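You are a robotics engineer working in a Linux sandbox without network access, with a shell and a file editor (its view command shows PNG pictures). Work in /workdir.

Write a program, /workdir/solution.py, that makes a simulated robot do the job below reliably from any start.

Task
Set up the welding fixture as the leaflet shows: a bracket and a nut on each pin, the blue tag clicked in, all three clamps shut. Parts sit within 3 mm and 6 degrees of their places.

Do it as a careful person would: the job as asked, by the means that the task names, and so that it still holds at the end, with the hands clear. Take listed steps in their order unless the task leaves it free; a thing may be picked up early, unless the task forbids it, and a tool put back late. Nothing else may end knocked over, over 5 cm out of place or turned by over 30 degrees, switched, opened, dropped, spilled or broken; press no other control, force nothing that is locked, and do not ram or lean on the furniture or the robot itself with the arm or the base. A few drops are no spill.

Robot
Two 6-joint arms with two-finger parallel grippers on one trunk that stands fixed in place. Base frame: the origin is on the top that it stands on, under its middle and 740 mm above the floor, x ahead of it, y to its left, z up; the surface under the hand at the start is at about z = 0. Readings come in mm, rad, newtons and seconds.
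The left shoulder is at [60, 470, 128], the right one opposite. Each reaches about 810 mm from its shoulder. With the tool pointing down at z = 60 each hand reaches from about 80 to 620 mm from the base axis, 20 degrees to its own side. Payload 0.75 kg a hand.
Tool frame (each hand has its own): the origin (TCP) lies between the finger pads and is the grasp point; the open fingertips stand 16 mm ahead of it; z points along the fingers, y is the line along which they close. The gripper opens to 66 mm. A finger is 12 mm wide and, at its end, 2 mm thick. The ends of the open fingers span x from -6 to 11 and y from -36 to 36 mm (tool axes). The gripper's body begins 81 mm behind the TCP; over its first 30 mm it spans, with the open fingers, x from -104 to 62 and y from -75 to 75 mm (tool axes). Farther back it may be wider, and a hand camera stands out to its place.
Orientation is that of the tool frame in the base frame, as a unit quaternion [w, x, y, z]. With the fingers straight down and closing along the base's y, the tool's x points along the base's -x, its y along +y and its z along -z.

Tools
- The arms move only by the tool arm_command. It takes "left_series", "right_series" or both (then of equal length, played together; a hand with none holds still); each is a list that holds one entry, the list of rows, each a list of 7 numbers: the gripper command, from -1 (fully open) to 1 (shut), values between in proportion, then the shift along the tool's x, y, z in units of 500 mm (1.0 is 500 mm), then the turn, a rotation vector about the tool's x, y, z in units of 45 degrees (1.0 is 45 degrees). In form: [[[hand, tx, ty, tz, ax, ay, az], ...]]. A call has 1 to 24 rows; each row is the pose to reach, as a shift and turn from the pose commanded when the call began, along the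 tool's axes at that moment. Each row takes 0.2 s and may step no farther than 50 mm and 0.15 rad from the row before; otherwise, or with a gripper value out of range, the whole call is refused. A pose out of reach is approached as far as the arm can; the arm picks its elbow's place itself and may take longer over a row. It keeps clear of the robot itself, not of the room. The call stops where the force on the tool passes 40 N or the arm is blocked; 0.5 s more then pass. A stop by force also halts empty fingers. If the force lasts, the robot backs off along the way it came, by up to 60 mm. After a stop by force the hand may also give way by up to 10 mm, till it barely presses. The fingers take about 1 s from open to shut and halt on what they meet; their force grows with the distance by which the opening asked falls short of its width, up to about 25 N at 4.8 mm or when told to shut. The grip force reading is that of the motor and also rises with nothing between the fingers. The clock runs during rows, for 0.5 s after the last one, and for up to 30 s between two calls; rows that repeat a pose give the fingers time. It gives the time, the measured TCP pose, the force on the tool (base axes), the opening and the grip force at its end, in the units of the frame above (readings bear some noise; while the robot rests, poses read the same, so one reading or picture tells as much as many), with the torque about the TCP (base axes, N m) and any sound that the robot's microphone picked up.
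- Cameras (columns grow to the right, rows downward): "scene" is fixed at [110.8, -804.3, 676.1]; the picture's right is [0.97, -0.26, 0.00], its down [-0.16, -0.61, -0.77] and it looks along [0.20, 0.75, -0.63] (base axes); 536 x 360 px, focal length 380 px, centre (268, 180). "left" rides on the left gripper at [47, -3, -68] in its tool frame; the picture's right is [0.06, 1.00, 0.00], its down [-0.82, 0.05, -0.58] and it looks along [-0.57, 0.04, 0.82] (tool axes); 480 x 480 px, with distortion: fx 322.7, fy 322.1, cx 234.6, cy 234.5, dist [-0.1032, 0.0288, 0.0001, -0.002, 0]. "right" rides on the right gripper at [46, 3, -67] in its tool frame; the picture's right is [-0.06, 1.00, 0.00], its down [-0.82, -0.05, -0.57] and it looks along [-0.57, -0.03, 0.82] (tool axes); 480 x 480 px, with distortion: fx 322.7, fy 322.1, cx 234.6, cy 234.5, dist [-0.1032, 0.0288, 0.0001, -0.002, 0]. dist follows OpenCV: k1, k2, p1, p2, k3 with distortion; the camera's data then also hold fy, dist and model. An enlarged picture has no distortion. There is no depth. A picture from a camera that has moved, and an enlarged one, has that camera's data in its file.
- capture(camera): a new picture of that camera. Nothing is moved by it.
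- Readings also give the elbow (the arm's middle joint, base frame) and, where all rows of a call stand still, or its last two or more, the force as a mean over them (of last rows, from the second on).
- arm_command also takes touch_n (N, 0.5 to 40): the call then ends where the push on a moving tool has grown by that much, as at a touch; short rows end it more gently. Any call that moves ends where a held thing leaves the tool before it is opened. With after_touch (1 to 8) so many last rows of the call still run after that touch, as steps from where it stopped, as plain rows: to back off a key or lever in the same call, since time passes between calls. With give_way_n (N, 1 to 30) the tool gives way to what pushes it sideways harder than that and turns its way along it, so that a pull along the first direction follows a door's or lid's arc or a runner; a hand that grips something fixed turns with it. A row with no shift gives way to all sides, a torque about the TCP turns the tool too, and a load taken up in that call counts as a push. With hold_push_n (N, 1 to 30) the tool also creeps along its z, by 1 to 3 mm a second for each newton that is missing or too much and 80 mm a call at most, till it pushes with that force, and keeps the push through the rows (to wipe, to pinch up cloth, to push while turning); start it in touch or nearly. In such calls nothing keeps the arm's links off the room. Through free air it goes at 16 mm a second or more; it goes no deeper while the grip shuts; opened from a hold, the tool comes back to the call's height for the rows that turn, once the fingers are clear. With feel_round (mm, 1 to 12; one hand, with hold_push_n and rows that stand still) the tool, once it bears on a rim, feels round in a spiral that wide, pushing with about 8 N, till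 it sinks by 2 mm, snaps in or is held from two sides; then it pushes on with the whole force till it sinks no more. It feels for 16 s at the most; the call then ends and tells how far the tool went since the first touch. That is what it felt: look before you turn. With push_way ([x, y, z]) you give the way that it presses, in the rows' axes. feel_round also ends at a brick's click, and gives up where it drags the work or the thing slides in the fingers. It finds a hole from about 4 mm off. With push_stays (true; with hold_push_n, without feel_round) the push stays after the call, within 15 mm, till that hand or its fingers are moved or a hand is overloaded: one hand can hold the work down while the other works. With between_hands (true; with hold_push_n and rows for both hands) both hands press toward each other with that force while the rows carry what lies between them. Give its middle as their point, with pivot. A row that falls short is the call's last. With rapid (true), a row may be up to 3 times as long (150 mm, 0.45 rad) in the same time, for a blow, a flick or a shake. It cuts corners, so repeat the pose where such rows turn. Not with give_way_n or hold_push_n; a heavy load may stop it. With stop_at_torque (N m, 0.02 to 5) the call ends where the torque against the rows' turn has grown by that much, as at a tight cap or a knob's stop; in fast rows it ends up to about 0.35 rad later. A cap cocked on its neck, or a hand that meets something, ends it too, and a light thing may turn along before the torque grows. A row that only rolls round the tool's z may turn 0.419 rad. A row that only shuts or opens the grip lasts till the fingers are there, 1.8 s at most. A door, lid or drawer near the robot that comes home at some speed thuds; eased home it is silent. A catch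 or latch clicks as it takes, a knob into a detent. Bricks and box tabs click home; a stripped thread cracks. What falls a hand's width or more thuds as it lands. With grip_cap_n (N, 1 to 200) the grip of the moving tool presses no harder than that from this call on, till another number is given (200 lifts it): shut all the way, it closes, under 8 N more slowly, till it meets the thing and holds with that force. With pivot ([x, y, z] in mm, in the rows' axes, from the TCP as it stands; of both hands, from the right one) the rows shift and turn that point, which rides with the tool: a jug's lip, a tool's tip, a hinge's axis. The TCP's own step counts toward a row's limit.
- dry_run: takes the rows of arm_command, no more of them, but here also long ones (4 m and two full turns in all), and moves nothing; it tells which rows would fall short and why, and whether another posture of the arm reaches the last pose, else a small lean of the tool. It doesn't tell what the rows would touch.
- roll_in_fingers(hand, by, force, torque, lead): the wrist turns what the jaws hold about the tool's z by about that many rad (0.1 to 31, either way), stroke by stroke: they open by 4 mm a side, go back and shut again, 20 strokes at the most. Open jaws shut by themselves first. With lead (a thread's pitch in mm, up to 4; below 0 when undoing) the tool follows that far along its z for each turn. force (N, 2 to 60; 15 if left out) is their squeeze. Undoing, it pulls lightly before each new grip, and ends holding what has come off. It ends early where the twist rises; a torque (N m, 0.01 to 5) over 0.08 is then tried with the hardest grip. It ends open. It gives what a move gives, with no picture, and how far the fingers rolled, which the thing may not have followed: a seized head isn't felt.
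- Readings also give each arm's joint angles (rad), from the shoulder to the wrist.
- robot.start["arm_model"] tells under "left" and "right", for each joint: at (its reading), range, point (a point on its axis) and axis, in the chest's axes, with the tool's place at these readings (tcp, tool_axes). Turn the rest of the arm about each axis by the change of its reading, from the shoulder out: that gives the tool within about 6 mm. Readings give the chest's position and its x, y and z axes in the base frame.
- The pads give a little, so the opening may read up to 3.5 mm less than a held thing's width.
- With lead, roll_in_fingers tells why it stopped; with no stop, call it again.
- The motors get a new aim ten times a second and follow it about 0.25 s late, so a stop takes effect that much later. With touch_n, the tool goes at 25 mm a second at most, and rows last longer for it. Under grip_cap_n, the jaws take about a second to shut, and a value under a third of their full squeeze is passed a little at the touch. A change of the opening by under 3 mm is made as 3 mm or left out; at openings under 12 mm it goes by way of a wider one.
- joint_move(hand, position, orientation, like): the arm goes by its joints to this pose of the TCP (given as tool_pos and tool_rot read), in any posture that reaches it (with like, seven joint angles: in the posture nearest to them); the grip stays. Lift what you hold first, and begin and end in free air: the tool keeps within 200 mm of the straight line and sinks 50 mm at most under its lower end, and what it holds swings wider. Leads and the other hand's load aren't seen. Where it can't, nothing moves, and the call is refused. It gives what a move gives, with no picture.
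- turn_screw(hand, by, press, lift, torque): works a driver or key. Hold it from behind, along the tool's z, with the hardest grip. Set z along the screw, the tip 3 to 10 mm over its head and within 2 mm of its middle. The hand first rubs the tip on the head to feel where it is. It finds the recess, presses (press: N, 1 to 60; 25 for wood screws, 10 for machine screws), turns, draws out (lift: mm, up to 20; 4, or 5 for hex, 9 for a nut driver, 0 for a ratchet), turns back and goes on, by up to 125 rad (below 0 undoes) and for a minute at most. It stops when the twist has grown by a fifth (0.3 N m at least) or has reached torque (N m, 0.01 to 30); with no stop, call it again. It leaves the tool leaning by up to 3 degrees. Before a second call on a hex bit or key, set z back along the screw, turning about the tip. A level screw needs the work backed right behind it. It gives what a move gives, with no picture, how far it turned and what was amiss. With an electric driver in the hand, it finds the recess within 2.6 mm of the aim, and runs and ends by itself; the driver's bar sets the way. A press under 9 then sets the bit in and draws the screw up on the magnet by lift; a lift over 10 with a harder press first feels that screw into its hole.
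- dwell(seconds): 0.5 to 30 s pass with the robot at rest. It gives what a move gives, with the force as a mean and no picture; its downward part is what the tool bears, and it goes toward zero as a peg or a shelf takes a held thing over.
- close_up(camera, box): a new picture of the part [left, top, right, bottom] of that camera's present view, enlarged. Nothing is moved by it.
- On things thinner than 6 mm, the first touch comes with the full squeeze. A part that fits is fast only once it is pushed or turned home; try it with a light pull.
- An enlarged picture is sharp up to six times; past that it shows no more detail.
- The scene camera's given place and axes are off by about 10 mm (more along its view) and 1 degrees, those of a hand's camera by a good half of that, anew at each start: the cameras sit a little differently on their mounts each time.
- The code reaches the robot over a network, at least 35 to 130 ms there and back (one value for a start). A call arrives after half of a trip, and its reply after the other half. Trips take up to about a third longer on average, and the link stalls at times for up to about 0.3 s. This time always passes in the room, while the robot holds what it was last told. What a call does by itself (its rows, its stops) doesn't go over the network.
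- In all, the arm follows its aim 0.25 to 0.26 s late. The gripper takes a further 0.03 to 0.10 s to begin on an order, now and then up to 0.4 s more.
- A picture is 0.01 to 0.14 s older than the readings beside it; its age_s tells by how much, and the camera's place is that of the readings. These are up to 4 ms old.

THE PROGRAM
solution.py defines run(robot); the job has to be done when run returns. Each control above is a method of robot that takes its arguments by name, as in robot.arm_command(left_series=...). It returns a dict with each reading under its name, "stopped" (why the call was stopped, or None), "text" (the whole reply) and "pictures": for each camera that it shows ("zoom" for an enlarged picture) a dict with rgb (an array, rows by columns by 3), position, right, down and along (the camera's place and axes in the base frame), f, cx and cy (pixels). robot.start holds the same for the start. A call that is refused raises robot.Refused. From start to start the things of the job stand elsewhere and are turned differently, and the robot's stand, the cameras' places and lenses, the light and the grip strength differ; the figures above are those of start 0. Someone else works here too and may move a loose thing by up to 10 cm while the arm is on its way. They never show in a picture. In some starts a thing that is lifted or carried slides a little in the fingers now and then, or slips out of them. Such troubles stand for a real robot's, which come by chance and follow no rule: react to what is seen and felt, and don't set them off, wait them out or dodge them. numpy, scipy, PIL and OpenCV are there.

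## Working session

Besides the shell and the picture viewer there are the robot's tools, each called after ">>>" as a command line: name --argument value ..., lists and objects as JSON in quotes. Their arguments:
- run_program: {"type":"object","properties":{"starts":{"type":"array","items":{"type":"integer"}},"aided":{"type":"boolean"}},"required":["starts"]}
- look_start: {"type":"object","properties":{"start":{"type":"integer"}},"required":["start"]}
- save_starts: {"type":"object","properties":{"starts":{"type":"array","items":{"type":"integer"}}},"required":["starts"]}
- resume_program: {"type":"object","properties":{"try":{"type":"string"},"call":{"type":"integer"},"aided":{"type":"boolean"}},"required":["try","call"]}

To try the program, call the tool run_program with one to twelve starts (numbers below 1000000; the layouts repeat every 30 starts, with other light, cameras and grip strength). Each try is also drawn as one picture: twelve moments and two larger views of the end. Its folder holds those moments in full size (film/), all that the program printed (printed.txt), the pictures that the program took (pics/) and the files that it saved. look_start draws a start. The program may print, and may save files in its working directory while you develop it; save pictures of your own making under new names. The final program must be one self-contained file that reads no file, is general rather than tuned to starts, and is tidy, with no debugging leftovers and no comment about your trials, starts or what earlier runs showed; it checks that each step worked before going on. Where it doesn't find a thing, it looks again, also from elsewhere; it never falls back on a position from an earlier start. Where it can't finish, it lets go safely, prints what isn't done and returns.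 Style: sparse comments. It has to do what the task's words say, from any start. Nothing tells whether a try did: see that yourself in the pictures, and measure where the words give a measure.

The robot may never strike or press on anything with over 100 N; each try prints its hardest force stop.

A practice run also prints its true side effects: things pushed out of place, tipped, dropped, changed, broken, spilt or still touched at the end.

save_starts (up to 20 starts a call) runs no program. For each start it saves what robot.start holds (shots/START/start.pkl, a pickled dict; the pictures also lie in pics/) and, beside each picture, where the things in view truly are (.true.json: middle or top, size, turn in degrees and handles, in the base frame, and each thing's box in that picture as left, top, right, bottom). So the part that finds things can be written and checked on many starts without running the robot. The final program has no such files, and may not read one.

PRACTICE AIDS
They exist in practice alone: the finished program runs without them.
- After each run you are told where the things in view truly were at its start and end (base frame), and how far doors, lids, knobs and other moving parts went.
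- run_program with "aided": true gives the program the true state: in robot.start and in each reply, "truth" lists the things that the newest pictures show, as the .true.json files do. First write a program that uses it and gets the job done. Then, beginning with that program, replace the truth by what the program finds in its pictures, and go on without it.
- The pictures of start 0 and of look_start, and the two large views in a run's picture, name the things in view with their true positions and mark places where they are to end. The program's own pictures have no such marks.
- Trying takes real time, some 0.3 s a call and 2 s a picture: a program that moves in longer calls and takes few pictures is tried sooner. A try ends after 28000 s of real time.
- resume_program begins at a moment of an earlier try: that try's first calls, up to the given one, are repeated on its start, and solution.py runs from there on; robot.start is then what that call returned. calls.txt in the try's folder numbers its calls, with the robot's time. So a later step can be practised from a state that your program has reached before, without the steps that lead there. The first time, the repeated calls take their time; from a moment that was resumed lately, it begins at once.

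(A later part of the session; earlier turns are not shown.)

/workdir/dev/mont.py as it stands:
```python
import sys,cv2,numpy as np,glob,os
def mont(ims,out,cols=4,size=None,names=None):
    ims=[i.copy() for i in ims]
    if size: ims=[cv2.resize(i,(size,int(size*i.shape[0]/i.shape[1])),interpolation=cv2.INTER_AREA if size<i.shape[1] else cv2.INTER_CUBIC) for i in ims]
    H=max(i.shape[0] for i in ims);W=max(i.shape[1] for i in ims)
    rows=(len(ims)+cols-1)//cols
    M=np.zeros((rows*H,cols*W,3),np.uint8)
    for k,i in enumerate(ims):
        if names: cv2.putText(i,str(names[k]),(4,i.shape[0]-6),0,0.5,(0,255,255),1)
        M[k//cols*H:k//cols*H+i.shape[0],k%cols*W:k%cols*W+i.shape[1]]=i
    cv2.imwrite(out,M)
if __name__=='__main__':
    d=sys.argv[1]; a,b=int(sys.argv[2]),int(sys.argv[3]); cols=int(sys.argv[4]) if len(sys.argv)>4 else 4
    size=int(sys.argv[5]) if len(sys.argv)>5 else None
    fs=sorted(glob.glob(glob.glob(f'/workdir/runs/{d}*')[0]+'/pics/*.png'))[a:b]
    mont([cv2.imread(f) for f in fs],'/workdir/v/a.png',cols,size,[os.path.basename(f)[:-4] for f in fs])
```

```bash
cd /workdir; cat src/c_vision.py
```

```text
# ---------------------------------------------------------------- seeing

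def camera_pose(picture):
    u, _, v = np.linalg.svd(np.array([picture["right"], picture["down"], picture["along"]]).T)
    pose = shift(*picture["position"])
    pose[:3, :3] = u @ v
    return pose


class Fit:
    """An edge fit: the pose, its information, how many edge points were in sight and the share that matched."""

    def __init__(self, pose, information=None, count=0, share=0.0):
        self.pose, self.information, self.count, self.share = pose, information, count, share


class View:
    """An undistorted picture of a hand's camera."""

    def __init__(self, picture, arm):
        self.arm, self.width = arm, arm.width
        self.q = inverse(inv(arm.shoulder) @ camera_pose(picture) @ inv(arm.given_mount))
        self.focal = np.array([picture["f"], picture.get("fy", picture["f"])])
        self.middle = np.array([picture["cx"], picture["cy"]])
        self.size = np.array(picture["rgb"].shape[1::-1])
        lens = np.r_[np.c_[np.diag(self.focal), self.middle], [[0, 0, 1]]]
        maps = cv2.initUndistortRectifyMap(lens, np.array(picture.get("dist", np.zeros(5)), float), None, lens,
                                           tuple(self.size), cv2.CV_32FC1)
        self.rgb = cv2.remap(picture["rgb"], *maps, cv2.INTER_CUBIC, borderMode=cv2.BORDER_REPLICATE)
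        self.place()

    def place(self):
        self.tool = self.arm.tool_at(self.q)
        self.camera = self.tool @ self.arm.mount
        self.eye = self.camera[:3, 3]
        self.fingers = [Thing(shape, self.tool @ shift(y=side * self.width / 2)) for side, shape in FINGERS.items()]

    def blurred(self, sigma):
        return cv2.GaussianBlur(self.rgb.astype(np.float32), (0, 0), sigma)

    def project(self, pose, points):
        local = apply(inv(self.camera) @ pose, points)
        return local[..., :2] / np.maximum(local[..., 2:], 1) * self.focal + self.middle

    def on_level(self, pixels, z):
        flat = (np.asarray(pixels) - self.middle) / self.focal
        rays = np.c_[flat, np.ones(len(flat))] @ self.camera[:3, :3].T
        return self.eye + rays * ((z - self.eye[2]) / np.minimum(rays[:, 2], -0.05))[:, None]

    def in_sight(self, points, others):
        pixels = self.project(np.eye(4), points)
        seen = ((pixels > 4) & (pixels < self.size - 5)).all(1)
        for other in self.fingers + list(others):
            seen[seen] = ~other.hides(points[seen], self.eye, 0.7)
        return seen

    def edges(self, shape, pose, others):
        points, tangents = shape.edges(apply(inv(pose), self.eye))
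        world = apply(pose, points)
        lifted = world + 1.2 * (self.eye - world) / norm(self.eye - world)[:, None]
        seen = self.in_sight(lifted, others) & ~Thing(shape, pose).hides(world, self.eye, -0.25)
        return points[seen], tangents[seen]

    def normals(self, pose, points, tangents):
        pixels = self.project(pose, points)
        along = self.project(pose, points + 0.1 * tangents) - pixels
        return pixels, along[:, ::-1] * (-1, 1) / (norm(along)[:, None] + 1e-9)

    def scan(self, shape, pose, others, reach, turn=0.0, axes=(0, 1)):
        """Best match of the edges on a grid of shifts along two of the shape's axes and turns about its z."""
        points, tangents = self.edges(shape, pose, others)
        if len(points) < 8:
            return pose
        points, tangents = (column[::len(column) // 160 + 1] for column in (points, tangents))
        pixel = norm(apply(pose, shape.centre) - self.eye) / self.focal[0]
        step = max(pixel, reach / 16)
        image = self.blurred(step / pixel)
        gradient = [cv2.Sobel(image, -1, dx, 1 - dx) * step / pixel / 8 for dx in (1, 0)]
        steps = np.arange(-round(reach / step), round(reach / step) + 1) * step
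        shifts = np.array(list(itertools.product(steps, steps))) @ np.eye(3)[list(axes)]
        turns = math.ceil(turn * shape.radius / step / 2)
        best = (-1, pose)
        for angle in np.linspace(-turn, turn, 2 * turns + 1) if turns else [0]:
            turned = pose @ rz(angle)
            normals = self.normals(turned, points, tangents)[1].astype(np.float32)
            pixels = self.project(turned, points + shifts[:, None]).astype(np.float32)
            across = norm(sum(cv2.remap(g, pixels, None, cv2.INTER_LINEAR) * normals[:, i, None]
                              for i, g in enumerate(gradient)))
            scores = (across / (across + 8)).mean(1) * (1 - 0.1 * (norm(shifts) / reach) ** 2)
            if scores.max() > best[0]:
                best = (scores.max(), turned @ shift(*shifts[scores.argmax()]))
        return best[1]

    def fit(self, shape, pose, others, spread, prior=None, ranges=(4, 3, 2, 1.5)):
        """Draws the shape's edges onto the picture's; spread is the prior's deviation along the shape's axes."""
        prior = pose if prior is None else prior
        stiffness = np.diag(1 / np.array(spread, float) ** 2)
        image = self.blurred(0.7)
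        for reach in ranges:
            points, tangents = self.edges(shape, pose, others)
            if len(points) < 8:
                return Fit(pose)
            pixels, normals = self.normals(pose, points, tangents)
            offsets, found = nearest_edges(image, pixels, normals, reach)
            targets = pixels + normals * offsets[:, None]
            for _ in range(3):
                relative = inv(self.camera) @ pose
                local = apply(relative, points)
                misses = ((self.project(pose, points) - targets) * normals).sum(1)
                pull = normals * self.focal / local[:, 2:]
                pull = np.c_[pull, -(pull * local[:, :2]).sum(1) / local[:, 2]] @ relative[:3, :3]
                slopes = np.c_[pull, np.cross(points, pull)]
                weights = found / (1 + (3 * misses / reach) ** 2)
                information = slopes.T @ (slopes * weights[:, None])
                error = slopes.T @ (weights * misses) + stiffness @ to_vector(inv(prior) @ pose)
                pose = pose @ from_vector(-np.linalg.solve(information + stiffness, error))
        return Fit(pose, information, len(points), float((found & (abs(misses) < 0.8)).mean()))

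    def colours(self):
        """Masks of what is not the table's teal, by the colour names of the parts."""
        r, g, b = cv2.split(self.blurred(1.0))
        teal = (g - r) / (g + r + 12)
        table = (teal > 0.1) & (teal < 0.45) & (b < 1.45 * g) & (g > 30)
        level, light = (np.median(teal[table]), np.median(g[table])) if table.sum() > 2000 else (0.25, 80)
        plain = teal < 0.45 * level
        return {"any": plain, "white": plain & (g > light) & (r < 1.5 * b),
                "blue": (b > 1.45 * g + 4) & (b > 1.8 * r),
                "copper": (r > 1.7 * b + 6) & (r > 1.25 * g) & (g > 1.15 * b),
                "red": (r > 2.3 * g) & (r > 2 * b) & (r > 50) & (g < 1.3 * b)}

    def open_table(self, others, level=0.0):
        """Mask of the pixels whose sight reaches the level past the fingers and the given things."""
        u, v = np.meshgrid(np.arange(0, self.size[0], 4) + 1.5, np.arange(0, self.size[1], 4) + 1.5)
        points = self.on_level(np.c_[u.ravel(), v.ravel()], level + 1)
        seen = norm(points - self.eye) < 2.2 * (self.eye[2] - level)
        for other in self.fingers + list(others):
            seen[seen] = ~other.hides(points[seen], self.eye, 2.0 if other in self.fingers else 3.0)
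        return cv2.resize(seen.reshape(u.shape).astype(np.uint8), tuple(self.size), interpolation=cv2.INTER_NEAREST) > 0

    def outline(self, shape, pose, corner, size):
        mask = np.zeros((size, size), np.uint8)
        for piece in shape.pieces:
            pixels = np.clip(self.project(pose, piece) - corner, -2000, 2000)
            cv2.fillConvexPoly(mask, cv2.convexHull(np.round(pixels * 8).astype(np.int32)), 1, shift=3)
        return mask

    def detect(self, kind, others, level=0.0, rests=(np.eye(4),)):
        """Scores and poses of the things of a kind that rest on the level."""
        colours, seen = self.colours(), self.open_table(others, level)
        own = colours[kind.colour]
        inside = np.select([own, colours["any"]], [1, 0.3], -1).astype(np.float32) * seen
        outside = ((own if kind.colour in ("blue", "copper") else colours["any"]) * 2 - 1).astype(np.float32) * seen
        scale = self.focal[0] / (self.eye[2] - level)
        size = max(3, round(0.6 * scale * (kind.shape.high - kind.shape.low)[:2].min()))
        left, found = (own & seen).astype(np.float32), []
        for _ in range(10):
            dense = cv2.blur(left, (size, size))
            if dense.max() < 0.5:
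                break
            blobs = cv2.connectedComponents((dense > dense.max() - 0.05).astype(np.uint8))[1]
            pixels = np.argwhere(blobs == blobs.flat[dense.argmax()])[:, ::-1]
            seed = pixels[norm(pixels - pixels.mean(0)).argmin()]
            tries = []
            for rest in rests:
                centre = apply(rest, kind.shape.centre)
                at = self.on_level([seed], level + centre[2])[0]
                period = kind.period if rest[2, 2] > 0.9 else 2 * math.pi
                poses = [shift(*at) @ rz(yaw) @ shift(*-centre) @ rest for yaw in np.arange(0, period + 1e-3, 0.17)]
                score, pose = self.match(kind.shape, poses, inside, outside, 0.7 * kind.shape.radius)
                if score > 0.2:
                    at = apply(pose, kind.shape.centre)
                    turns = np.linspace(-0.12, 0.12, 9) if period else [0]
                    score, pose = self.match(kind.shape, [shift(*at) @ rz(a) @ shift(*-at) @ pose for a in turns],
                                             inside, outside, 6)
                tries.append((score - 0.03 * (rest[2, 2] < 0.9), pose))
            score, pose = max(tries, key=lambda entry: entry[0])
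            if score > 0.35:
                found.append((score, pose))
            left[cv2.dilate(self.outline(kind.shape, pose, 0, len(left)), np.ones((size, size))) > 0] = 0
            cv2.circle(left, seed.tolist(), size, 0, -1)
        return found

    def match(self, shape, poses, inside, outside, slack):
        """The pose, shifted by up to slack, whose outline is filled with the colour and has none around it."""
        centre = apply(poses[0], shape.centre)
        scale = self.focal[0] / max(apply(inv(self.camera), centre)[2], 40)
        half, slide, rim = (math.ceil(length * scale) for length in (1.35 * shape.radius + 8, slack, 7))
        middle = np.round(self.project(np.eye(4), centre))
        cut = shift(*(half + slide - middle))[:2, [0, 1, 3]]
        inside, outside = (cv2.warpAffine(m, cut, (2 * (half + slide) + 1,) * 2) for m in (inside, outside))
        best = (-9, poses[0])
        for pose in poses:
            body = self.outline(shape, pose, middle - half, 2 * half + 1)
            around = cv2.dilate(body, cv2.getStructuringElement(cv2.MORPH_ELLIPSE, (2 * rim + 1,) * 2)) - body
            scores = sum(cv2.matchTemplate(image, mask.astype(np.float32) / max(mask.sum(), 1), cv2.TM_CCORR)
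                         for image, mask in ((inside, body), (-outside, around))) / 2
            _, score, _, place = cv2.minMaxLoc(scores)
            if score > best[0]:
                pixel = self.project(np.eye(4), centre) + place - slide
                best = (score, shift(*(self.on_level([pixel], centre[2])[0] - centre)) @ pose)
        return best


def nearest_edges(image, pixels, normals, reach):
    """Offset along each normal to the strongest near edge, and whether there is one."""
    steps = np.arange(-reach - 1, reach + 1.01, 0.5)
    across = pixels[:, None] + steps[:, None] * normals[:, None]
    along = (normals[:, ::-1] * (-1, 1))[:, None]
    profiles = sum(cv2.remap(image, (across + k * along).astype(np.float32), None, cv2.INTER_LINEAR,
                             borderMode=cv2.BORDER_REPLICATE) for k in (-1, 0, 1)) / 3
    slopes = norm(np.gradient(profiles, steps, axis=1)) / math.sqrt(3)
    before, here, after = slopes[:, :-2], slopes[:, 1:-1], slopes[:, 2:]
    peaks = np.where((here >= before) & (here > after), here, 0)
    best = np.arange(len(pixels)), np.argmax(peaks * np.exp(-(steps[1:-1] / reach) ** 2), axis=1)
    bend = np.minimum(before[best] - 2 * here[best] + after[best], -1e-6)
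    offsets = steps[1:-1][best[1]] + np.clip(0.25 * (before[best] - after[best]) / bend, -0.5, 0.5)
    return offsets, peaks[best] > 1.5 + 0.006 * profiles.mean((1, 2))


def find_plate(views):
    """Rough pose of the plate: a rectangle that is not table, with three red handles behind it."""
    cell = 4
    grid = np.stack(np.meshgrid(np.arange(-100, 750, cell), np.arange(-450, 450, cell), indexing="ij"), -1)
    solid, handles = np.zeros((2, *grid.shape[:2]), np.float32)
    for view in views:
        colours, seen = view.colours(), view.open_table([])
        for image, z, total in ((colours["any"] * 2 - 1, TOP, solid), (colours["red"], PIVOT_Z, handles)):
            pixels = view.project(shift(z=z), np.dstack([grid, np.zeros(grid.shape[:2])])).astype(np.float32)
            total += cv2.remap((image * seen).astype(np.float32), pixels, None, cv2.INTER_LINEAR)
    solid, handles = np.clip(solid, -1, 1), cv2.dilate(np.clip(handles, 0, 1), np.ones((5, 5)))
    window = np.stack(np.meshgrid(*[np.arange(-65, 66) * cell] * 2, indexing="ij"), -1)
    found = []
    for yaw in np.radians(np.arange(-40, 41, 2)):
        x, y = np.moveaxis(window @ rz(yaw)[:2, :2], -1, 0)
        out = np.maximum(abs(x - 35) - 120, abs(y) - 160)
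        body = np.select([out < -30, out < 0, (out < 25) & (x < 150)], [0.4, 1, -1])
        grips = (abs(x - PIVOT_X - 54) < 28) & (abs((y + 50) % 100 - 50) < 8) & (abs(y) < 120)
        scores = sum(cv2.filter2D(image, -1, (weight * mask / abs(mask).sum()).astype(np.float32), borderType=0)
                     for image, mask, weight in ((solid, body, 1), (handles, grips, 0.3)))
        found.append((scores.max(), yaw, *grid.reshape(-1, 2)[scores.argmax()]))
    _, yaw, x, y = max(found)
    return shift(x, y) @ rz(yaw)
```

```bash
cd /workdir; cat src/d_arm.py src/e_cell.py
```

```text
# ---------------------------------------------------------------- one arm

WIDEST = 66.0
# The soft joints trail their command: by sag and friction per N m of load, and by friction without load.
SAG = np.array([0, 3.0, 1.9, 0, 0, 0]) / 1000
LOAD_FRICTION = np.array([0, 2.0, 1.1, 0, 0, 0]) / 1000
FRICTION = np.array([2.0, 2.5, 2.5, 2.5, 3.5, 3.0]) / 1000
# Calibration: joint offsets, the camera's seat on its mount, the shoulder's place.
CALIBRATION_SPREAD = np.array([0.1, 0.02, 0.02, 0.04, 0.04, 0.04, 6, 6, 6, 0.01, 0.01, 0.01, 30, 30, 3])


class Arm:
    """Joint values are the motors' readings; poses are true ones, through the calibration."""

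    def __init__(self, robot, side):
        self.robot, self.side = robot, side
        self.sign = 1 if side == "left" else -1
        self.joint_signs = np.array([-1, 1, 1, -1, 1, -1]) if side == "left" else np.ones(6)
        self.shoulder = shift(60, 470 * self.sign, 128)
        self.note(robot.start)
        self.given_mount = inv(self.shoulder @ forward(self.q)) @ camera_pose(robot.start["pictures"][side])
        self.base_frame, self.sightings = np.eye(4), []
        self.set_calibration(np.zeros(15))
        self.opening, self.aim = WIDEST, self.q
        self.lean, self.bias = np.zeros(6), np.zeros(6)
        self.command = self.shoulder @ forward(self.q)
        self.load = None
        self.synced = False

    def note(self, reply):
        self.reply, self.width = reply, reply[self.side + "_gripper_width"]
        q = np.delete(reply[self.side + "_joint angles"], 2) * self.joint_signs
        pose = forward(q)
        pose[:3, 3] = reply[self.side + "_tool_pos"] - self.shoulder[:3, 3]
        finer = inverse(pose)
        self.q = finer if finer is not None and abs(finer - q).max() < 0.01 else q

    def set_calibration(self, values):
        self.calibration, self.offsets = values, values[:6]
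        self.mount = from_vector(values[6:12]) @ self.given_mount
        self.root = shift(*values[12:]) @ self.base_frame @ self.shoulder

    def calibrate(self):
        """Fits the calibration to all sightings of the plate; returns how many agree with it."""
        def misses(values):
            self.set_calibration(values)
            return np.array([weight @ to_vector(camera @ inv(self.tool_at(q) @ self.mount))
                             for q, camera, weight in self.sightings])

        values = self.calibration
        for turn in range(8):
            miss = misses(values)
            slopes = np.stack([(misses(values + step) - miss) / 1e-4 for step in np.eye(15) * 1e-4], -1)
            squares = (miss ** 2).sum(1)
            weights = 1 / (1 + squares / max(15, 2 * np.median(squares))) ** 2 if turn > 2 else np.ones(len(miss))
            normal = np.einsum("nij,n,nik->jk", slopes, weights, slopes) + np.diag(CALIBRATION_SPREAD ** -2)
            values = values - np.linalg.solve(
                normal, np.einsum("nij,n,ni->j", slopes, weights, miss) + values / CALIBRATION_SPREAD ** 2)
        return int(((misses(values) ** 2).sum(1) < 40).sum())

    def sight_plate(self, view, fit):
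        scatter = np.linalg.inv(fit.information + 1e-6 * np.eye(6)) * 0.3 + np.diag([0.25] * 3 + [0.001] * 3) ** 2
        self.sightings.append((view.q, inv(fit.pose) @ view.camera, np.linalg.cholesky(np.linalg.inv(scatter)).T))

    def tool_at(self, q):
        return self.root @ forward(q + self.offsets)

    @property
    def tool(self):
        return self.tool_at(self.q)

    def solve(self, pose, slack=0.0):
        q = inverse(inv(self.root) @ pose)
        if q is None:
            return None
        q -= self.offsets
        return q if ((q > LOWEST - slack) & (q < HIGHEST + slack / 3)).all() else None

    def look(self):
        return View(self.robot.capture(camera=self.side)["pictures"][self.side], self)

    def sync(self):
        """Makes the commanded pose known again after a stop; the hand must be in free air."""
        if not self.synced:
            x, y, z, w = Rotation.from_matrix(self.command[:3, :3]).as_quat()
            self.note(self.robot.joint_move(hand=self.side, position=self.command[:3, 3].tolist(),
                                            orientation=[w, x, y, z], like=self.reply[self.side + "_joint angles"]))
            self.synced = True

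    def commands(self, path):
        for q in path:
            self.lean = np.clip(self.lean + (q - self.aim) / 0.002, -1, 1)
            self.aim = q
            load = weight_torques(q)
            yield self.shoulder @ forward(q + self.bias - SAG * load + self.lean * (FRICTION + LOAD_FRICTION * abs(load)))

    def send(self, poses, **options):
        """Plays commanded poses as rows; returns why the arm stopped, if it did."""
        steps, last = [], self.command
        for pose in poses:
            move = to_vector(inv(last) @ pose)
            count = max(1, math.ceil(max(norm(move[:3]) / 48, norm(move[3:]) / 0.145)))
            steps += [last @ from_vector(move * (i + 1) / count) for i in range(count)]
            last = pose
        while steps:
            chunk, steps = steps[:24], steps[24:]
            rows = [[1 - 2 * self.opening / WIDEST,
                     *(to_vector(inv(self.command) @ pose) / np.repeat([500, math.pi / 4], 3)).tolist()] for pose in chunk]
            self.note(self.robot.arm_command(**{self.side + "_series": [rows]}, **options))
            self.command = chunk[-1]
            if self.reply["stopped"]:
                self.command, self.aim, self.synced = self.shoulder @ forward(self.q), self.q, False
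                return self.reply["stopped"]
        return None

    def follow(self, path, hold=2, **options):
        return self.send(list(self.commands(list(path) + [path[-1]] * hold)), **options)

    def line(self, goal, step):
        """Joint values along a straight line from the present aim."""
        start = self.tool_at(self.aim)
        move = to_vector(inv(start) @ goal)
        count = max(1, math.ceil(max(norm(move[:3]) / step, norm(move[3:]) / 0.06)))
        path = [self.solve(start @ from_vector(move * (i + 1) / count), slack=0.12) for i in range(count)]
        if any(q is None for q in path):
            raise Failed("a pose is out of reach")
        return path

    def slide(self, goal, step=8.0, hold=2):
        stop = self.follow(self.line(goal, step), hold)
        if stop:
            raise Failed(stop)

    def learn(self, gain=1.0):
        """Takes what the arm falls short of its aim into the next commands."""
        self.bias = np.clip(self.bias + gain * (self.aim - self.q), -0.03, 0.03)

    def grip(self, opening):
        self.opening = float(np.clip(opening, 0, WIDEST))
        self.send([self.command] * 2)

    def body(self, q, opening):
        """Points on the hand and the forearm, and the room that each needs."""
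        frames = links(q + self.offsets)
        hand = np.concatenate([BODY_CLOUD] + [cloud + (0, side * opening / 2, 0) for side, cloud in FINGER_CLOUDS.items()])
        forearm = apply(self.root @ frames[1], np.outer(np.linspace(0, FOREARM, 11), (1, 0, 0)))
        return (np.r_[apply(self.tool_at(q), hand), forearm],
                np.r_[np.clip((8 - hand[:, 2]) / 15, 0, 5), np.full(len(forearm), 40)])

    def gaps(self, q, opening, things):
        """Spare room between the arm and the table, its own upper arm and each thing."""
        points, needed = self.body(q, opening)
        elbow = apply(self.root @ links(q + self.offsets)[0], ELBOW) - self.root[:3, 3]
        hand = points[:-11] - self.root[:3, 3]
        own = norm(hand - np.clip(hand @ elbow / UPPER_ARM ** 2, 0, 1)[:, None] * elbow).min() - 55
        return np.array([(points[:, 2] - needed).min(), own] + [thing.gap(points, needed) for thing in things])


# ---------------------------------------------------------------- the work cell

def reach_cost(q):
    """Grows as the arm nears its full stretch or a joint's end."""
    return (np.clip(1 - np.minimum(q - LOWEST, HIGHEST - q) / 0.3, 0, 1) ** 2).sum()


class Cell:
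    """Both arms, what stands around them, and the ways between."""

    def __init__(self, robot):
        self.arms = [Arm(robot, "right"), Arm(robot, "left")]
        self.fixed, self.loose, self.levers = [], [], []
        self.plate = Thing(PLATE, np.eye(4))
        self.active = None
        self.chance = np.random.default_rng(0)

    def things(self, *without):
        held = [arm.load.part for arm in self.arms if arm.load]
        return [thing for thing in self.fixed + self.loose if thing not in without and thing not in held]

    def room(self, arm, q, things):
        least = arm.gaps(q, max(arm.opening, arm.width), things).min()
        if arm.load:
            points = apply(arm.tool_at(q) @ arm.load.seat, arm.load.part.kind.cloud)
            least = min([least, points[:, 2].min()] + [thing.gap(points) for thing in things])
        return least

    def sweep(self, arm, corners):
        """Joint values, one for each row, along straight legs in joint space."""
        dense = np.concatenate([np.linspace(a, b, 13)[1:] for a, b in zip(corners, corners[1:])])
        dense = np.r_[[corners[0]], dense]
        poses = [forward(q) for q in dense]
        moves = np.array([to_vector(inv(a) @ b) for a, b in zip(poses, poses[1:])])
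        stride = 22 if arm.load else 32
        along = np.r_[0, np.cumsum(np.maximum(norm(moves[:, :3]) / stride, norm(moves[:, 3:]) / 0.125) + 1e-6)]
        steps = np.full(math.ceil(along[-1]) + 2, 1.0)
        steps[[0, -2, -1]] = 0.5, 0.6, 0.3
        at = np.cumsum(steps) / steps.sum() * along[-1]
        return np.array([np.interp(at, along, column) for column in dense.T]).T

    def route(self, arm, goal):
        """A free way to the goal: straight if it can be, else up and over, else round by chance points."""
        things, start = self.things(), arm.aim
        ends = [(arm.tool_at(q)[:3, 3], self.room(arm, q, things)) for q in (start, goal)]

        def free(path, wanted):
            for q in sorted(path, key=lambda _: self.chance.random()):
                at = arm.tool_at(q)[:3, 3]
                if self.room(arm, q, things) < min([wanted] + [room - 2 + norm(at - end) / 8 for end, room in ends]):
                    return False
            return True

        def raised(q, move):
            pose = shift(*move) @ arm.tool_at(q)
            toward = arm.root[:2, 3] - pose[:2, 3]
            for back in range(0, 200, 20):
                found = arm.solve(shift(*toward / norm(toward) * back) @ pose)
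                if found is not None:
                    return found
            return q

        ways = [[]] + [[raised(q, (0, 0, max(height - at[2], 0))) for q, (at, _) in zip((start, goal), ends)]
                       for height in (110, 140, 180, 220, 260)]
        for attempt in range(300):
            vias = ways[attempt] if attempt < len(ways) else [
                raised(q, self.chance.uniform((-120, -120, 0), (120, 120, 200))) for q in (start, goal)]
            path = self.sweep(arm, [start, *vias, goal])
            halves = (path + np.r_[[start], path[:-1]]) / 2
            if free(np.r_[path, halves], 18 if attempt < 100 else 8):
                return path
        raise Failed("no free way")

    def travel(self, arm, goal):
        if self.active not in (None, arm):
            self.park(self.active)
        self.active = arm
        path = self.route(arm, goal)
        arm.bias *= 0.5
        stop = arm.follow(path)
        if stop:
            raise Failed(stop)
        arm.sync()

    def park(self, arm):
        self.travel(arm, inverse(shift(210, -20 * arm.sign, 150) @ pointing_down()))
        self.active = None

    def viewpoint(self, arm, point, distance, turn, roll=0.0):
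        """Joint values from which the camera has the point a little above the middle of its picture."""
        pose = turn @ rx(roll)
        pose[:3, 3] = point - apply(pose, arm.mount[:3, 3] + distance * np.array([-0.42, 0, 0.91]))
        return arm.solve(pose)

    def look_at(self, arm, point, distance, side=None, without=()):
        """Takes a picture of the point from as steep a free place as the arm reaches, if wanted from one side."""
        things, options = self.things(*without), []
        for yaw, pitch in itertools.product(np.arange(24) * math.pi / 12, (-0.45, -0.3, -0.15, 0, 0.15, 0.3)):
            q = self.viewpoint(arm, point, distance, pointing_down(yaw, pitch))
            if q is not None:
                cost = 4 * (pitch + 0.45) ** 2 + reach_cost(q) + 0.1 * abs(q - arm.aim).max()
                if side is not None:
                    cost = 4 * pitch ** 2 + reach_cost(q) - math.cos(yaw - side)
                options.append((cost, q))
        for _, q in sorted(options, key=lambda option: option[0]):
            eye = (arm.tool_at(q) @ arm.mount)[:3, 3]
            if self.room(arm, q, self.things()) >= 15 and not any(t.hides([point], eye)[0] for t in things):
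                self.travel(arm, q)
                return arm.look()
        return None

    def find_fixture(self):
        """Finds the plate, and by looking at it calibrates both arms."""
        for arm in self.arms[::-1]:
            arm.sync()
            self.park(arm)
        for pitch in (-0.1, 0.2):
            views = []
            for arm in self.arms:
                for x, y, yaw in ((250, 200, 0.5), (240, 130, 1.1)):
                    self.travel(arm, arm.solve(shift(x, y * arm.sign, 300) @ pointing_down(-yaw * arm.sign, pitch)))
                    views.append(arm.look())
            self.set_base(inv(find_plate(views)))
            if all(self.calibrate(arm) for arm in self.arms[::-1]):
                return
            for arm in self.arms:
                arm.base_frame, arm.sightings, self.fixed = np.eye(4), [], []
                arm.set_calibration(np.zeros(15))
        raise Failed("the fixture was not found")

    def set_base(self, base):
        self.levers = [Thing(LEVER, shift(PIVOT_X, y, PIVOT_Z)) for y in STATIONS]
        self.leaflet = Thing(LEAFLET, shift(PIVOT_X + 120))
        self.mast, self.feet = Thing(MAST, base), []
        for arm in self.arms:
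            arm.base_frame = base
            arm.set_calibration(arm.calibration)
            self.feet.append(Thing(ARM_FOOT, shift(*arm.root[:2, 3])))
        self.fixed = ([self.plate, self.leaflet, self.mast] + self.feet + self.levers
                      + [Thing(CLAMP_FOOT, shift(PIVOT_X, y)) for y in STATIONS])

    def calibrate(self, arm):
        agreed, seen_from = 0, []
        for _ in range(24):
            options = []
            for _ in range(2000):
                x, y, distance, yaw, pitch, roll = self.chance.uniform(
                    (-30, -100, 170, -math.pi, -0.45, -0.25), (50, 100, 330, math.pi, 0.4, 0.25))
                if agreed < 2:
                    x, y, distance, pitch = 20, y / 3, distance / 4 + 260, pitch / 2
                q = self.viewpoint(arm, np.array([x, y, TOP]), distance, pointing_down(yaw, pitch), roll)
                if q is not None and arm.tool_at(q)[2, 3] > (200 if agreed < 2 else 120) and reach_cost(q) < 0.5:
                    options.append(q)
                if len(options) == 25:
                    break
            options.sort(key=lambda q: -min([norm((q - p) * (2, 2, 1.5, 1.5, 1.5, 0.6)) for p in seen_from] or [0]))
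            q = next((q for q in options if self.room(arm, q, self.things()) >= ROOMY
                      and self.room(arm, q, [Thing(t.shape, shift(z=30) @ t.pose) for t in self.fixed]) >= ROOMY), None)
            if q is None:
                continue
            seen_from.append(q)
            self.travel(arm, q)
            view, others = arm.look(), self.things(self.plate)
            pose = view.scan(PLATE, np.eye(4), others, *((48, 0.12) if agreed < 3 else (16, 0.04)))
            fit = view.fit(PLATE, pose, others, [20] * 3 + [0.1] * 3, ranges=(9, 7, 5, 4, 3, 2, 2))
            if fit.count > 80 and fit.share > 0.7:
                arm.sight_plate(view, fit)
                agreed = arm.calibrate()
            if agreed >= 11:
                break
        self.feet[self.arms.index(arm)].pose = shift(*arm.root[:2, 3])
        self.mast.pose = shift(*np.mean([foot.pose[:2, 3] for foot in self.feet], 0))
        return agreed >= 7
```

```bash
cd /workdir; cat dev/h.py dev/d1.py dev/build.py solution.py; cat v/layouts.txt | head -80
```

```text
# development harness: logging, replay, overlays
import sys,pickle,glob,time,copy,os
sys.path.insert(0,'/workdir/dev')
import core
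from core import *
from mont import mont
np.set_printoptions(precision=2,suppress=True,linewidth=200)
class Log:
    def __init__(s,robot): s.r=robot; s.log=[('start',{},robot.start)]; s.start=robot.start; s.Refused=robot.Refused; s.n=0; s.views=[]
    def __getattr__(s,n):
        if n.startswith('__'): raise AttributeError(n)
        def f(**k):
            s.n+=1
            r=getattr(s.r,n)(**k); s.log.append((n,k,r)); return r
        return f
    def __reduce__(s): return (type(None),())
    def save(s): pickle.dump(s.log,open('log.pkl','wb'))
class End(BaseException): pass
class Replay:
    class Refused(Exception): pass
    def __init__(s,run):
        s.log=pickle.load(open(rundir(run)+'/log.pkl','rb')); s.start=s.log[0][2]; s.n=0
    def __reduce__(s): return (type(None),())
    def __getattr__(s,n):
        if n.startswith('__'): raise AttributeError(n)
        def f(**k):
            s.n+=1
            if s.n>=len(s.log): raise End()
            if s.log[s.n][0]!=n: print('replay diverged at',s.n,n,s.log[s.n][0]); raise End()
            return s.log[s.n][2]
        return f
def rundir(run): return glob.glob(f'/workdir/runs/{run}')[0] if '_' in run else glob.glob(f'/workdir/runs/{run}*')[0]
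def draw(view,items,scale=1,gam=.7,crop=None,others=()):
    im=((view.rgb[...,::-1]/255.)**gam*255).astype(np.uint8);o=np.zeros(2)
    if crop is not None:
        c,h=crop;o=np.clip(np.round(c).astype(int)-h,0,480-2*h);im=im[o[1]:o[1]+2*h,o[0]:o[0]+2*h]
    im=cv2.resize(im,None,fx=scale,fy=scale,interpolation=cv2.INTER_CUBIC)
    for shape,pose,col in items:
        if not shape.lines: continue
        P,_=view.edges(shape,pose,others)
        for u in view.project(pose,P): cv2.circle(im,tuple(np.round(((u-o+.5)*scale-.5)*4).astype(int).tolist()),3,col,-1,cv2.LINE_AA,2)
    return im
from h import *
TR={'012_start0':{'electrode':[(330,-324),(506,-18),(240,-444)],'block':[(130,-66),(172,-178),(484,-268)],'tag':[(442,-185)],'bracket':[(349,367),(473,296),(65,281)],'holder':[(318,-188)],'P':(300,50)},
'012_start27':{'electrode':[(497,-169),(126,-161),(59,-260)],'block':[(450,-333),(219,-522),(403,-467)],'tag':[(504,84)],'bracket':[(107,247),(332,325),(510,292)],'holder':[(273,-274)],'P':(300,0)},
'012_start23':{'electrode':[(172,-385),(370,-88),(-23,-111)],'block':[(42,-326),(230,-526),(276,-338)],'tag':[(377,-359)],'bracket':[(194,298),(0,186),(439,355)],'holder':[(296,-241)],'P':(200,0)}}
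if __name__=='__main__':
  for run,tr in TR.items():
    c,V=pickle.load(open(rundir(run)+'/state.pkl','rb'));t=time.time();ims=[]
    for i,v in enumerate(V):
        it=[];o=[]
        for k in('tag','electrode','block','bracket','holder'):
            K=KINDS[k]
            for sc,p in v.detect(K,c.things()):
                at=apply(p,K.shape.centre)[:2]+tr['P'];e=at-np.array(tr[k]);j=norm(e).argmin()
                o.append(f'{k[:2]}{sc:.2f}'+(f'({e[j][0]:.0f},{e[j][1]:.0f})' if norm(e[j])<15 else '!!'));it.append((K.shape,p,(0,255,255) if norm(e[j])<15 else (0,0,255)))
        print(run[-2:],i,' '.join(o));ims.append(draw(v,it))
    print(time.time()-t)
    if run==sys.argv[1]: mont(ims,'../v/a.png',4,400)
import glob,sys
src=''.join(open(f).read() for f in sorted(glob.glob('/workdir/src/[a-z]_*.py')))
open('/workdir/dev/core.py','w').write(src)
if len(sys.argv)>1 and sys.argv[1]=='final': open('/workdir/solution.py','w').write(src)
import sys; sys.path.insert(0,'/workdir/dev')
from h import *
def run(robot):
    R=Log(robot);V=[]
    f0=View.fit
    def fit(s,*a,**k):
        r=f0(s,*a,**k);print(s.arm.side[0],r.count,round(r.share,2),to_vector(r.pose)*[1,1,1,57,57,57]);return r
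    View.fit=fit
    try:
        c=Cell(R);t=time.process_time();c.find_fixture();print('cpu',time.process_time()-t)
        for a,pts in zip(c.arms,([(100,-150),(150,-380),(330,-450),(330,-200),(520,-420),(520,-150)],[(520,200),(520,420),(330,400),(330,200),(130,330),(120,120)])):
            print(a.calibration*([57]*6+[1]*3+[57]*3+[1]*3))
            for p in pts:
                v=c.look_at(a,apply(shift(*a.calibration[12:14])@a.base_frame,(*p,0)),340)
                if v: V.append(v)
        pickle.dump((c,V),open('state.pkl','wb'))
    finally: R.save();View.fit=f0
== 0 L [287.9, 35.3, 241.1] R [275.8, -222.8, 305.3] cam [ 110.8 -804.3  676.1] 379.9
    black locating [(260, -212, -85), (320, -206, -85), (380, -200, -85)]
    blue data tag [(442, -185, 43)]
    bracket blank [(349, 367, -105), (473, 296, 103)]
    copper electro [(330, -324, 168), (506, -18, -39), (240, -444, -102)]
    middle red cla [(454, 50, 0)]
    white rest blo [(130, -66, 174), (172, -178, -83), (484, -268, 106)]
== 1 L [396.8, 470.7, 291.6] R [363.6, -380.0, 296.1] cam [ -66.2  475.8 1037.6] 369.0
    black locating [(324, -368, -106), (382, -385, -106), (439, -401, -106)]
    blue data tag [(524, -309, -138)]
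    bracket blank [(242, 133, -8), (224, 264, 152), (433, 204, 70)]
    copper electro [(376, -459, 162), (121, -268, -176), (219, -482, 7)]
    white rest blo [(507, -566, 132), (118, -331, 146), (523, -446, 86)]
== 2 L [395.8, 469.9, 204.2] R [261.6, -327.0, 363.0] cam [-243.2  479.1  867.6] 404.5
    black locating [(249, -272, -114), (304, -296, -114), (359, -320, -114)]
    blue data tag [(342, -404, -59)]
    bracket blank [(174, 325, -101), (276, 279, -94), (522, 298, 160)]
    copper electro [(153, -367, -147), (266, -391, 103), (437, -257, 67)]
    white rest blo [(542, -411, 10), (295, -495, 36), (153, -229, -30)]
== 3 L [396.2, 470.5, 238.9] R [321.1, -267.6, 243.7] cam [-170.7  665.   813.3] 409.7
    black locating [(236, -151, -95), (296, -156, -95), (356, -161, -95)]
    blue data tag [(169, 17, 168)]
    bracket blank [(131, 185, -86), (280, 382, -78), (410, 427, 69)]
    copper electro [(293, -446, -43), (77, -199, -126), (146, -167, -171)]
    white rest blo [(255, -299, -41), (512, -191, 151), (189, -289, 89)]
== 4 L [396.8, 470.2, 295.2] R [379.2, -416.7, 299.7] cam [-223.4  596.8  754.3] 439.8
    black locating [(243, -284, -79), (302, -272, -79), (361, -261, -79)]
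    blue data tag [(315, -494, -30)]
    bracket blank [(205, 322, 107), (362, 307, -80), (506, 347, -136)]
    copper electro [(426, -249, 136), (440, -382, -118), (297, -387, -120)]
    white rest blo [(118, -176, -34), (495, -267, 81), (184, -360, -155)]
== 5 L [396.4, 470.1, 204.7] R [395.7, -470.4, 205.1] cam [ -50.  -546.3  982.2] 413.4
    black locating [(288, -268, -102), (346, -280, -102), (405, -292, -102)]
    bracket blank [(102, 247, -72), (273, 303, 64), (525, 294, -3)]
    copper electro [(386, -501, 102), (144, -44, -9), (196, -200, 66)]
    white rest blo [(271, -512, 20), (105, -332, 81), (173, -283, -111)]
== 6 L [348.0, 67.4, 240.6] R [339.4, -244.5, 243.2] cam [ -22.8 -167.7 1133.5] 458.6
    black locating [(248, -209, -98), (307, -217, -98)]
    blue data tag [(407, -150, 83)]
    bracket blank [(185, 345, 12), (388, 481, -135), (444, 205, 84)]
    copper electro [(417, -314, -112), (277, -473, -159), (324, -351, 28)]
    middle red cla [(404, 50, 0)]
    white rest blo [(517, -199, -20), (47, -173, -82), (405, -220, 117)]
== 7 L [288.9, 30.5, 240.6] R [302.5, -184.2, 243.6] cam [-331.   603.  1153.2] 494.5
    black locating [(245, -148, -90), (305, -148, -90), (365, -148, -90)]
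    blue data tag [(401, -362, 37)]
    bracket blank [(325, 385, -117), (136, 214, -83), (475, 419, -84)]
    copper electro [(401, -255, -88), (168, -32, -150), (556, -162, 3)]
    white rest blo [(171, -195, -62), (207, -321, -71), (452, -174, -81)]
== 8 L [396.1, 469.4, 273.4] R [298.9, -409.3, 277.2] cam [-489.  -831.4  885. ] 494.5
    black locating [(209, -343, -98), (269, -351, -98), (328, -360, -98)]
    blue data tag [(123, -312, 32)]
    bracket blank [(225, 308, -176), (390, 141, 21), (107, 1, 101)]
    copper electro [(396, -497, 94), (104, -222, -36), (128, -150, 177)]
    white rest blo [(269, -447, -147), (566, -338, 15), (434, -348, 36)]
== 9 L [287.2, 44.3, 265.9] R [303.2, -183.7, 243.4] cam [  30.9  240.  1095.8] 326.6
    black locating [(287, -145, -91), (347, -146, -91), (407, -147, -91)]
    bracket blank [(57, 264, -111), (316, 402, -73), (554, 337, -15)]
    copper electro [(126, 28, 87), (403, -214, -153), (237, -352, -84)]
    white rest blo [(71, -122, 52), (490, -264, -16), (313, -279, 76)]
== 10 L [346.3, 76.3, 240.8] R [320.1, -269.6, 295.6] cam [ -86.3 -376.6 1467.8] 494.5
    black locating [(249, -243, -103), (307, -256, -103), (366, -269, -103)]
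    blue data tag [(497, 45, 21)]
    bracket blank [(167, 311, -107), (289, 296, -98), (491, 349, 135)]
    copper electro [(87, -75, -171), (524, -201, 155), (372, -377, -92)]
    white rest blo [(95, -250, 11), (359, -511, 49), (555, -304, 108)]
== 11 L [288.6, 29.3, 241.2] R [318.7, -271.7, 272.5] cam [-264.5  730.8  859. ] 487.7
    black locating [(245, -148, -90), (305, -148, -90), (365, -148, -90)]
    blue data tag [(186, -173, 109)]
    bracket blank [(62, 256, -152), (319, 371, -84), (483, 513, -90)]
    copper electro [(425, -364, -54), (243, -303, 108), (496, -124, 17)]
    white rest blo [(353, -353, -50), (288, -221, 102), (469, -268, -8)]
== 12 L [349.6, 61.4, 240.7] R [307.1, -284.7, 317.3] cam [-249.7 -463.5  956.8] 400.0
    black locating [(283, -245, -88), (343, -243, -88), (403, -242, -88)]
    blue data tag [(157, 16, -68)]
    bracket blank [(60, 276, 157), (208, 363, -94), (360, 406, 71)]
    copper electro [(93, -170, -56), (133, -69, -134), (257, -308, 33)]
    white rest blo [(461, -148, -17), (141, -294, 23), (613, -322, 11)]
== 13 L [288.2, 35.9, 279.2] R [356.2, -219.2, 243.1] cam [-280.2 -488.2  816.5] 461.9
    black locating [(251, -143, -88), (311, -140, -88), (371, -138, -88)]
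```

View /workdir/start0/pics/000_scene.png

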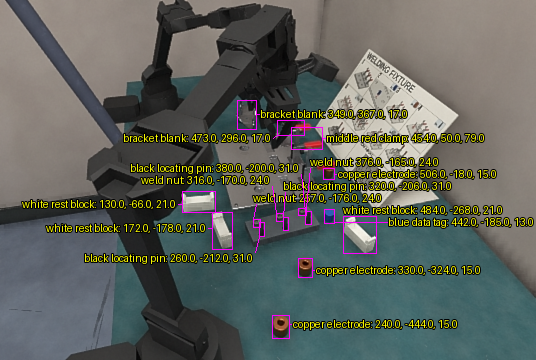

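```bash
cd /workdir; sed -i 's|cv2.matchTemplate(image, mask.astype(np.float32) / max(mask.sum(), 1), cv2.TM_CCORR)|cv2.matchTemplate(image, np.float32(mask), cv2.TM_CCORR) / max(int(mask.sum()), 1)|' src/c_vision.py; cd dev; python3 build.py; python3 d1.py 012_start23
```

```text
t0 0 bl0.47!! bl0.88(5,-1) bl0.85(6,0) br0.41!! br0.37!! br0.36!! ho0.55(6,-1) ho0.38!! ho0.41!! ho0.50!!
t0 1 el0.80(7,-1) bl0.67(6,1) br0.36!! br0.36!! ho0.38!! ho0.37!!
t0 2 el0.90(7,2) el0.54(6,1) bl0.41!! bl0.38!! bl0.59(4,2) br0.55!! ho0.77(4,4) ho0.48!!
t0 3 ta0.87(6,1) bl0.49(6,-0) bl0.50!! bl0.46!! bl0.46!! bl0.44!! bl0.85(4,1) bl0.70(4,0) bl0.44!! bl0.40!! br0.49!! br0.38!! ho0.96(6,0) ho0.48!!
t0 4 ta0.85(5,2) bl0.86(5,2) br0.38!! br0.35!! ho0.48(4,4)
t0 5 ta0.81(6,1) bl0.63!! bl0.50!! bl0.41(14,-2) bl0.39!! bl0.39!! bl0.35!! br0.52!! ho0.78(2,0)
t0 6 bl0.50!! bl0.50!! br0.85(5,1) br0.73(1,2) ho0.70!! ho0.53!!
t0 7 bl0.45!! bl0.44!! br0.57(7,6) br0.40!! br0.37(2,-0) ho0.63!! ho0.36!!
t0 8 bl0.39!! bl0.39!! bl0.50!! bl0.48!! bl0.46!! br0.54(11,-2) br0.78(6,-1) br0.37!! ho0.39!! ho0.72!! ho0.39!!
t0 9 bl0.36!! bl0.42!! bl0.42!! bl0.43!! br0.39!! br0.71(5,-1) br0.42(11,1) ho0.39!! ho0.71!!
t0 10 bl0.41!! bl0.36!! bl0.41!! br0.39!! br0.47(3,2) br0.73(8,2) ho0.39!! ho0.55!!
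35.01077723503113
27 0 el0.93(4,-2) el0.96(6,1) bl0.39!! bl0.38!! bl0.38!! bl0.43!! bl0.41!! br0.40!! br0.49!! br0.52!! ho0.74(6,1)
27 1 el0.90(-1,1) bl0.39!! bl0.40!! bl0.39!! bl0.37!! bl0.39!! bl0.39!! br0.46!! br0.43!! ho0.46(-0,-1) ho0.45!!
27 2 bl0.39(0,-4) bl0.87(3,-3) bl0.43!! bl0.88(0,-3) bl0.35!! bl0.43!! br0.49!! br0.46!! br0.37!! ho0.86(1,-2) ho0.43!!
27 3 el0.87(2,-1) el0.39(6,-1) bl0.42!! bl0.43!! bl0.86(4,-2) bl0.79(5,-4) bl0.57(5,-4) bl0.39!! br0.46!! br0.40!! br0.36!! ho0.79(5,-3)
27 4 el0.70(1,-4) bl0.80(2,-3) bl0.84(2,-4) bl0.35!! bl0.73(-1,-4) br0.44!! br0.40!! br0.37!! br0.36!! ho0.44!!
27 5 el0.96(4,-4) bl0.37!! bl0.80(4,-3) br0.40!! br0.41!! ho0.37(1,-4)
27 6 ta0.43(3,-3) bl0.39!! bl0.42!! bl0.39!! bl0.42!! bl0.39!! br0.91(6,1) ho0.70!!
27 7 bl0.41!! bl0.41!! br0.52(3,10) br0.55(1,-6) br0.39!! br0.41!! br0.39!! br0.37!! ho0.49!! ho0.38!! ho0.42!! ho0.43!! ho0.36!!
27 8 bl0.44!! bl0.36!! bl0.46!! bl0.46!! bl0.39!! bl0.40!! bl0.41!! br0.64(4,-3) br0.48(5,-2) br0.42!! br0.41!! ho0.62!! ho0.41!! ho0.45!! ho0.42!! ho0.41!!
27 9 bl0.43!! bl0.47!! bl0.39!! bl0.43!! bl0.43!! bl0.39!! br0.49(-0,-3) br0.88(5,0) br0.44(6,2) ho0.38!! ho0.71!!
27 10 bl0.37!! bl0.37!! bl0.37!! bl0.44!! bl0.44!! bl0.42!! bl0.42!! bl0.39!! br0.42!! br0.66(3,-2) ho0.79!!
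27 11 bl0.41!! bl0.35!! bl0.38!! bl0.41!! br0.36!! br0.60(4,0) br0.81(9,3) br0.54!! ho0.51!! ho0.63!!
37.42621088027954
23 0 ta0.78(5,-0) bl0.93(4,-0) bl0.45(3,0) bl0.42!! bl0.37!! bl0.42!! br0.42!! ho0.40!!
23 1 ta0.93(3,-0) bl0.66(3,1) bl0.89(1,-2) bl0.40!! bl0.40!! bl0.40!! br0.57!! br0.43!! br0.45!! br0.35!! ho0.61(2,1) ho0.38!! ho0.54(4,-10)
23 2 ta0.61(5,1) bl0.46!! bl0.39!! bl0.37!! bl0.35!! bl0.48!! bl0.62(3,-2) bl0.37(3,-4) br0.47!! ho0.85(4,-2)
23 3 bl0.36!! bl0.36!! bl0.42!! bl0.37!! bl0.35!! bl0.73(-0,-3) br0.43!! br0.39!! br0.39!! br0.37!! br0.43!! br0.38!! ho0.56!! ho0.44!! ho0.46!! ho0.44!!
23 4 bl0.44!! bl0.43!! bl0.44!! bl0.41!! bl0.44!! br0.46!! br0.87(3,3) br0.41!! br0.41!! br0.40!! ho0.46!! ho0.72!! ho0.42!! ho0.40!! ho0.41!!
23 5 bl0.45!! br0.52(1,1) br0.42!! br0.39!! br0.54(4,1) ho0.40!! ho0.48!! ho0.44!! ho0.37!!
23 6 br0.40!! br0.89(4,3) ho0.67!! ho0.36!!
23 7 bl0.36!! bl0.36!! bl0.38!! bl0.47!! bl0.40!! bl0.37!! bl0.47!! bl0.37!! br0.35!! br0.66(5,1) ho0.52!!
23 8 bl0.39!! br0.88(2,3) br0.64(9,2) ho0.59!! ho0.49!!
27.765525817871094
```

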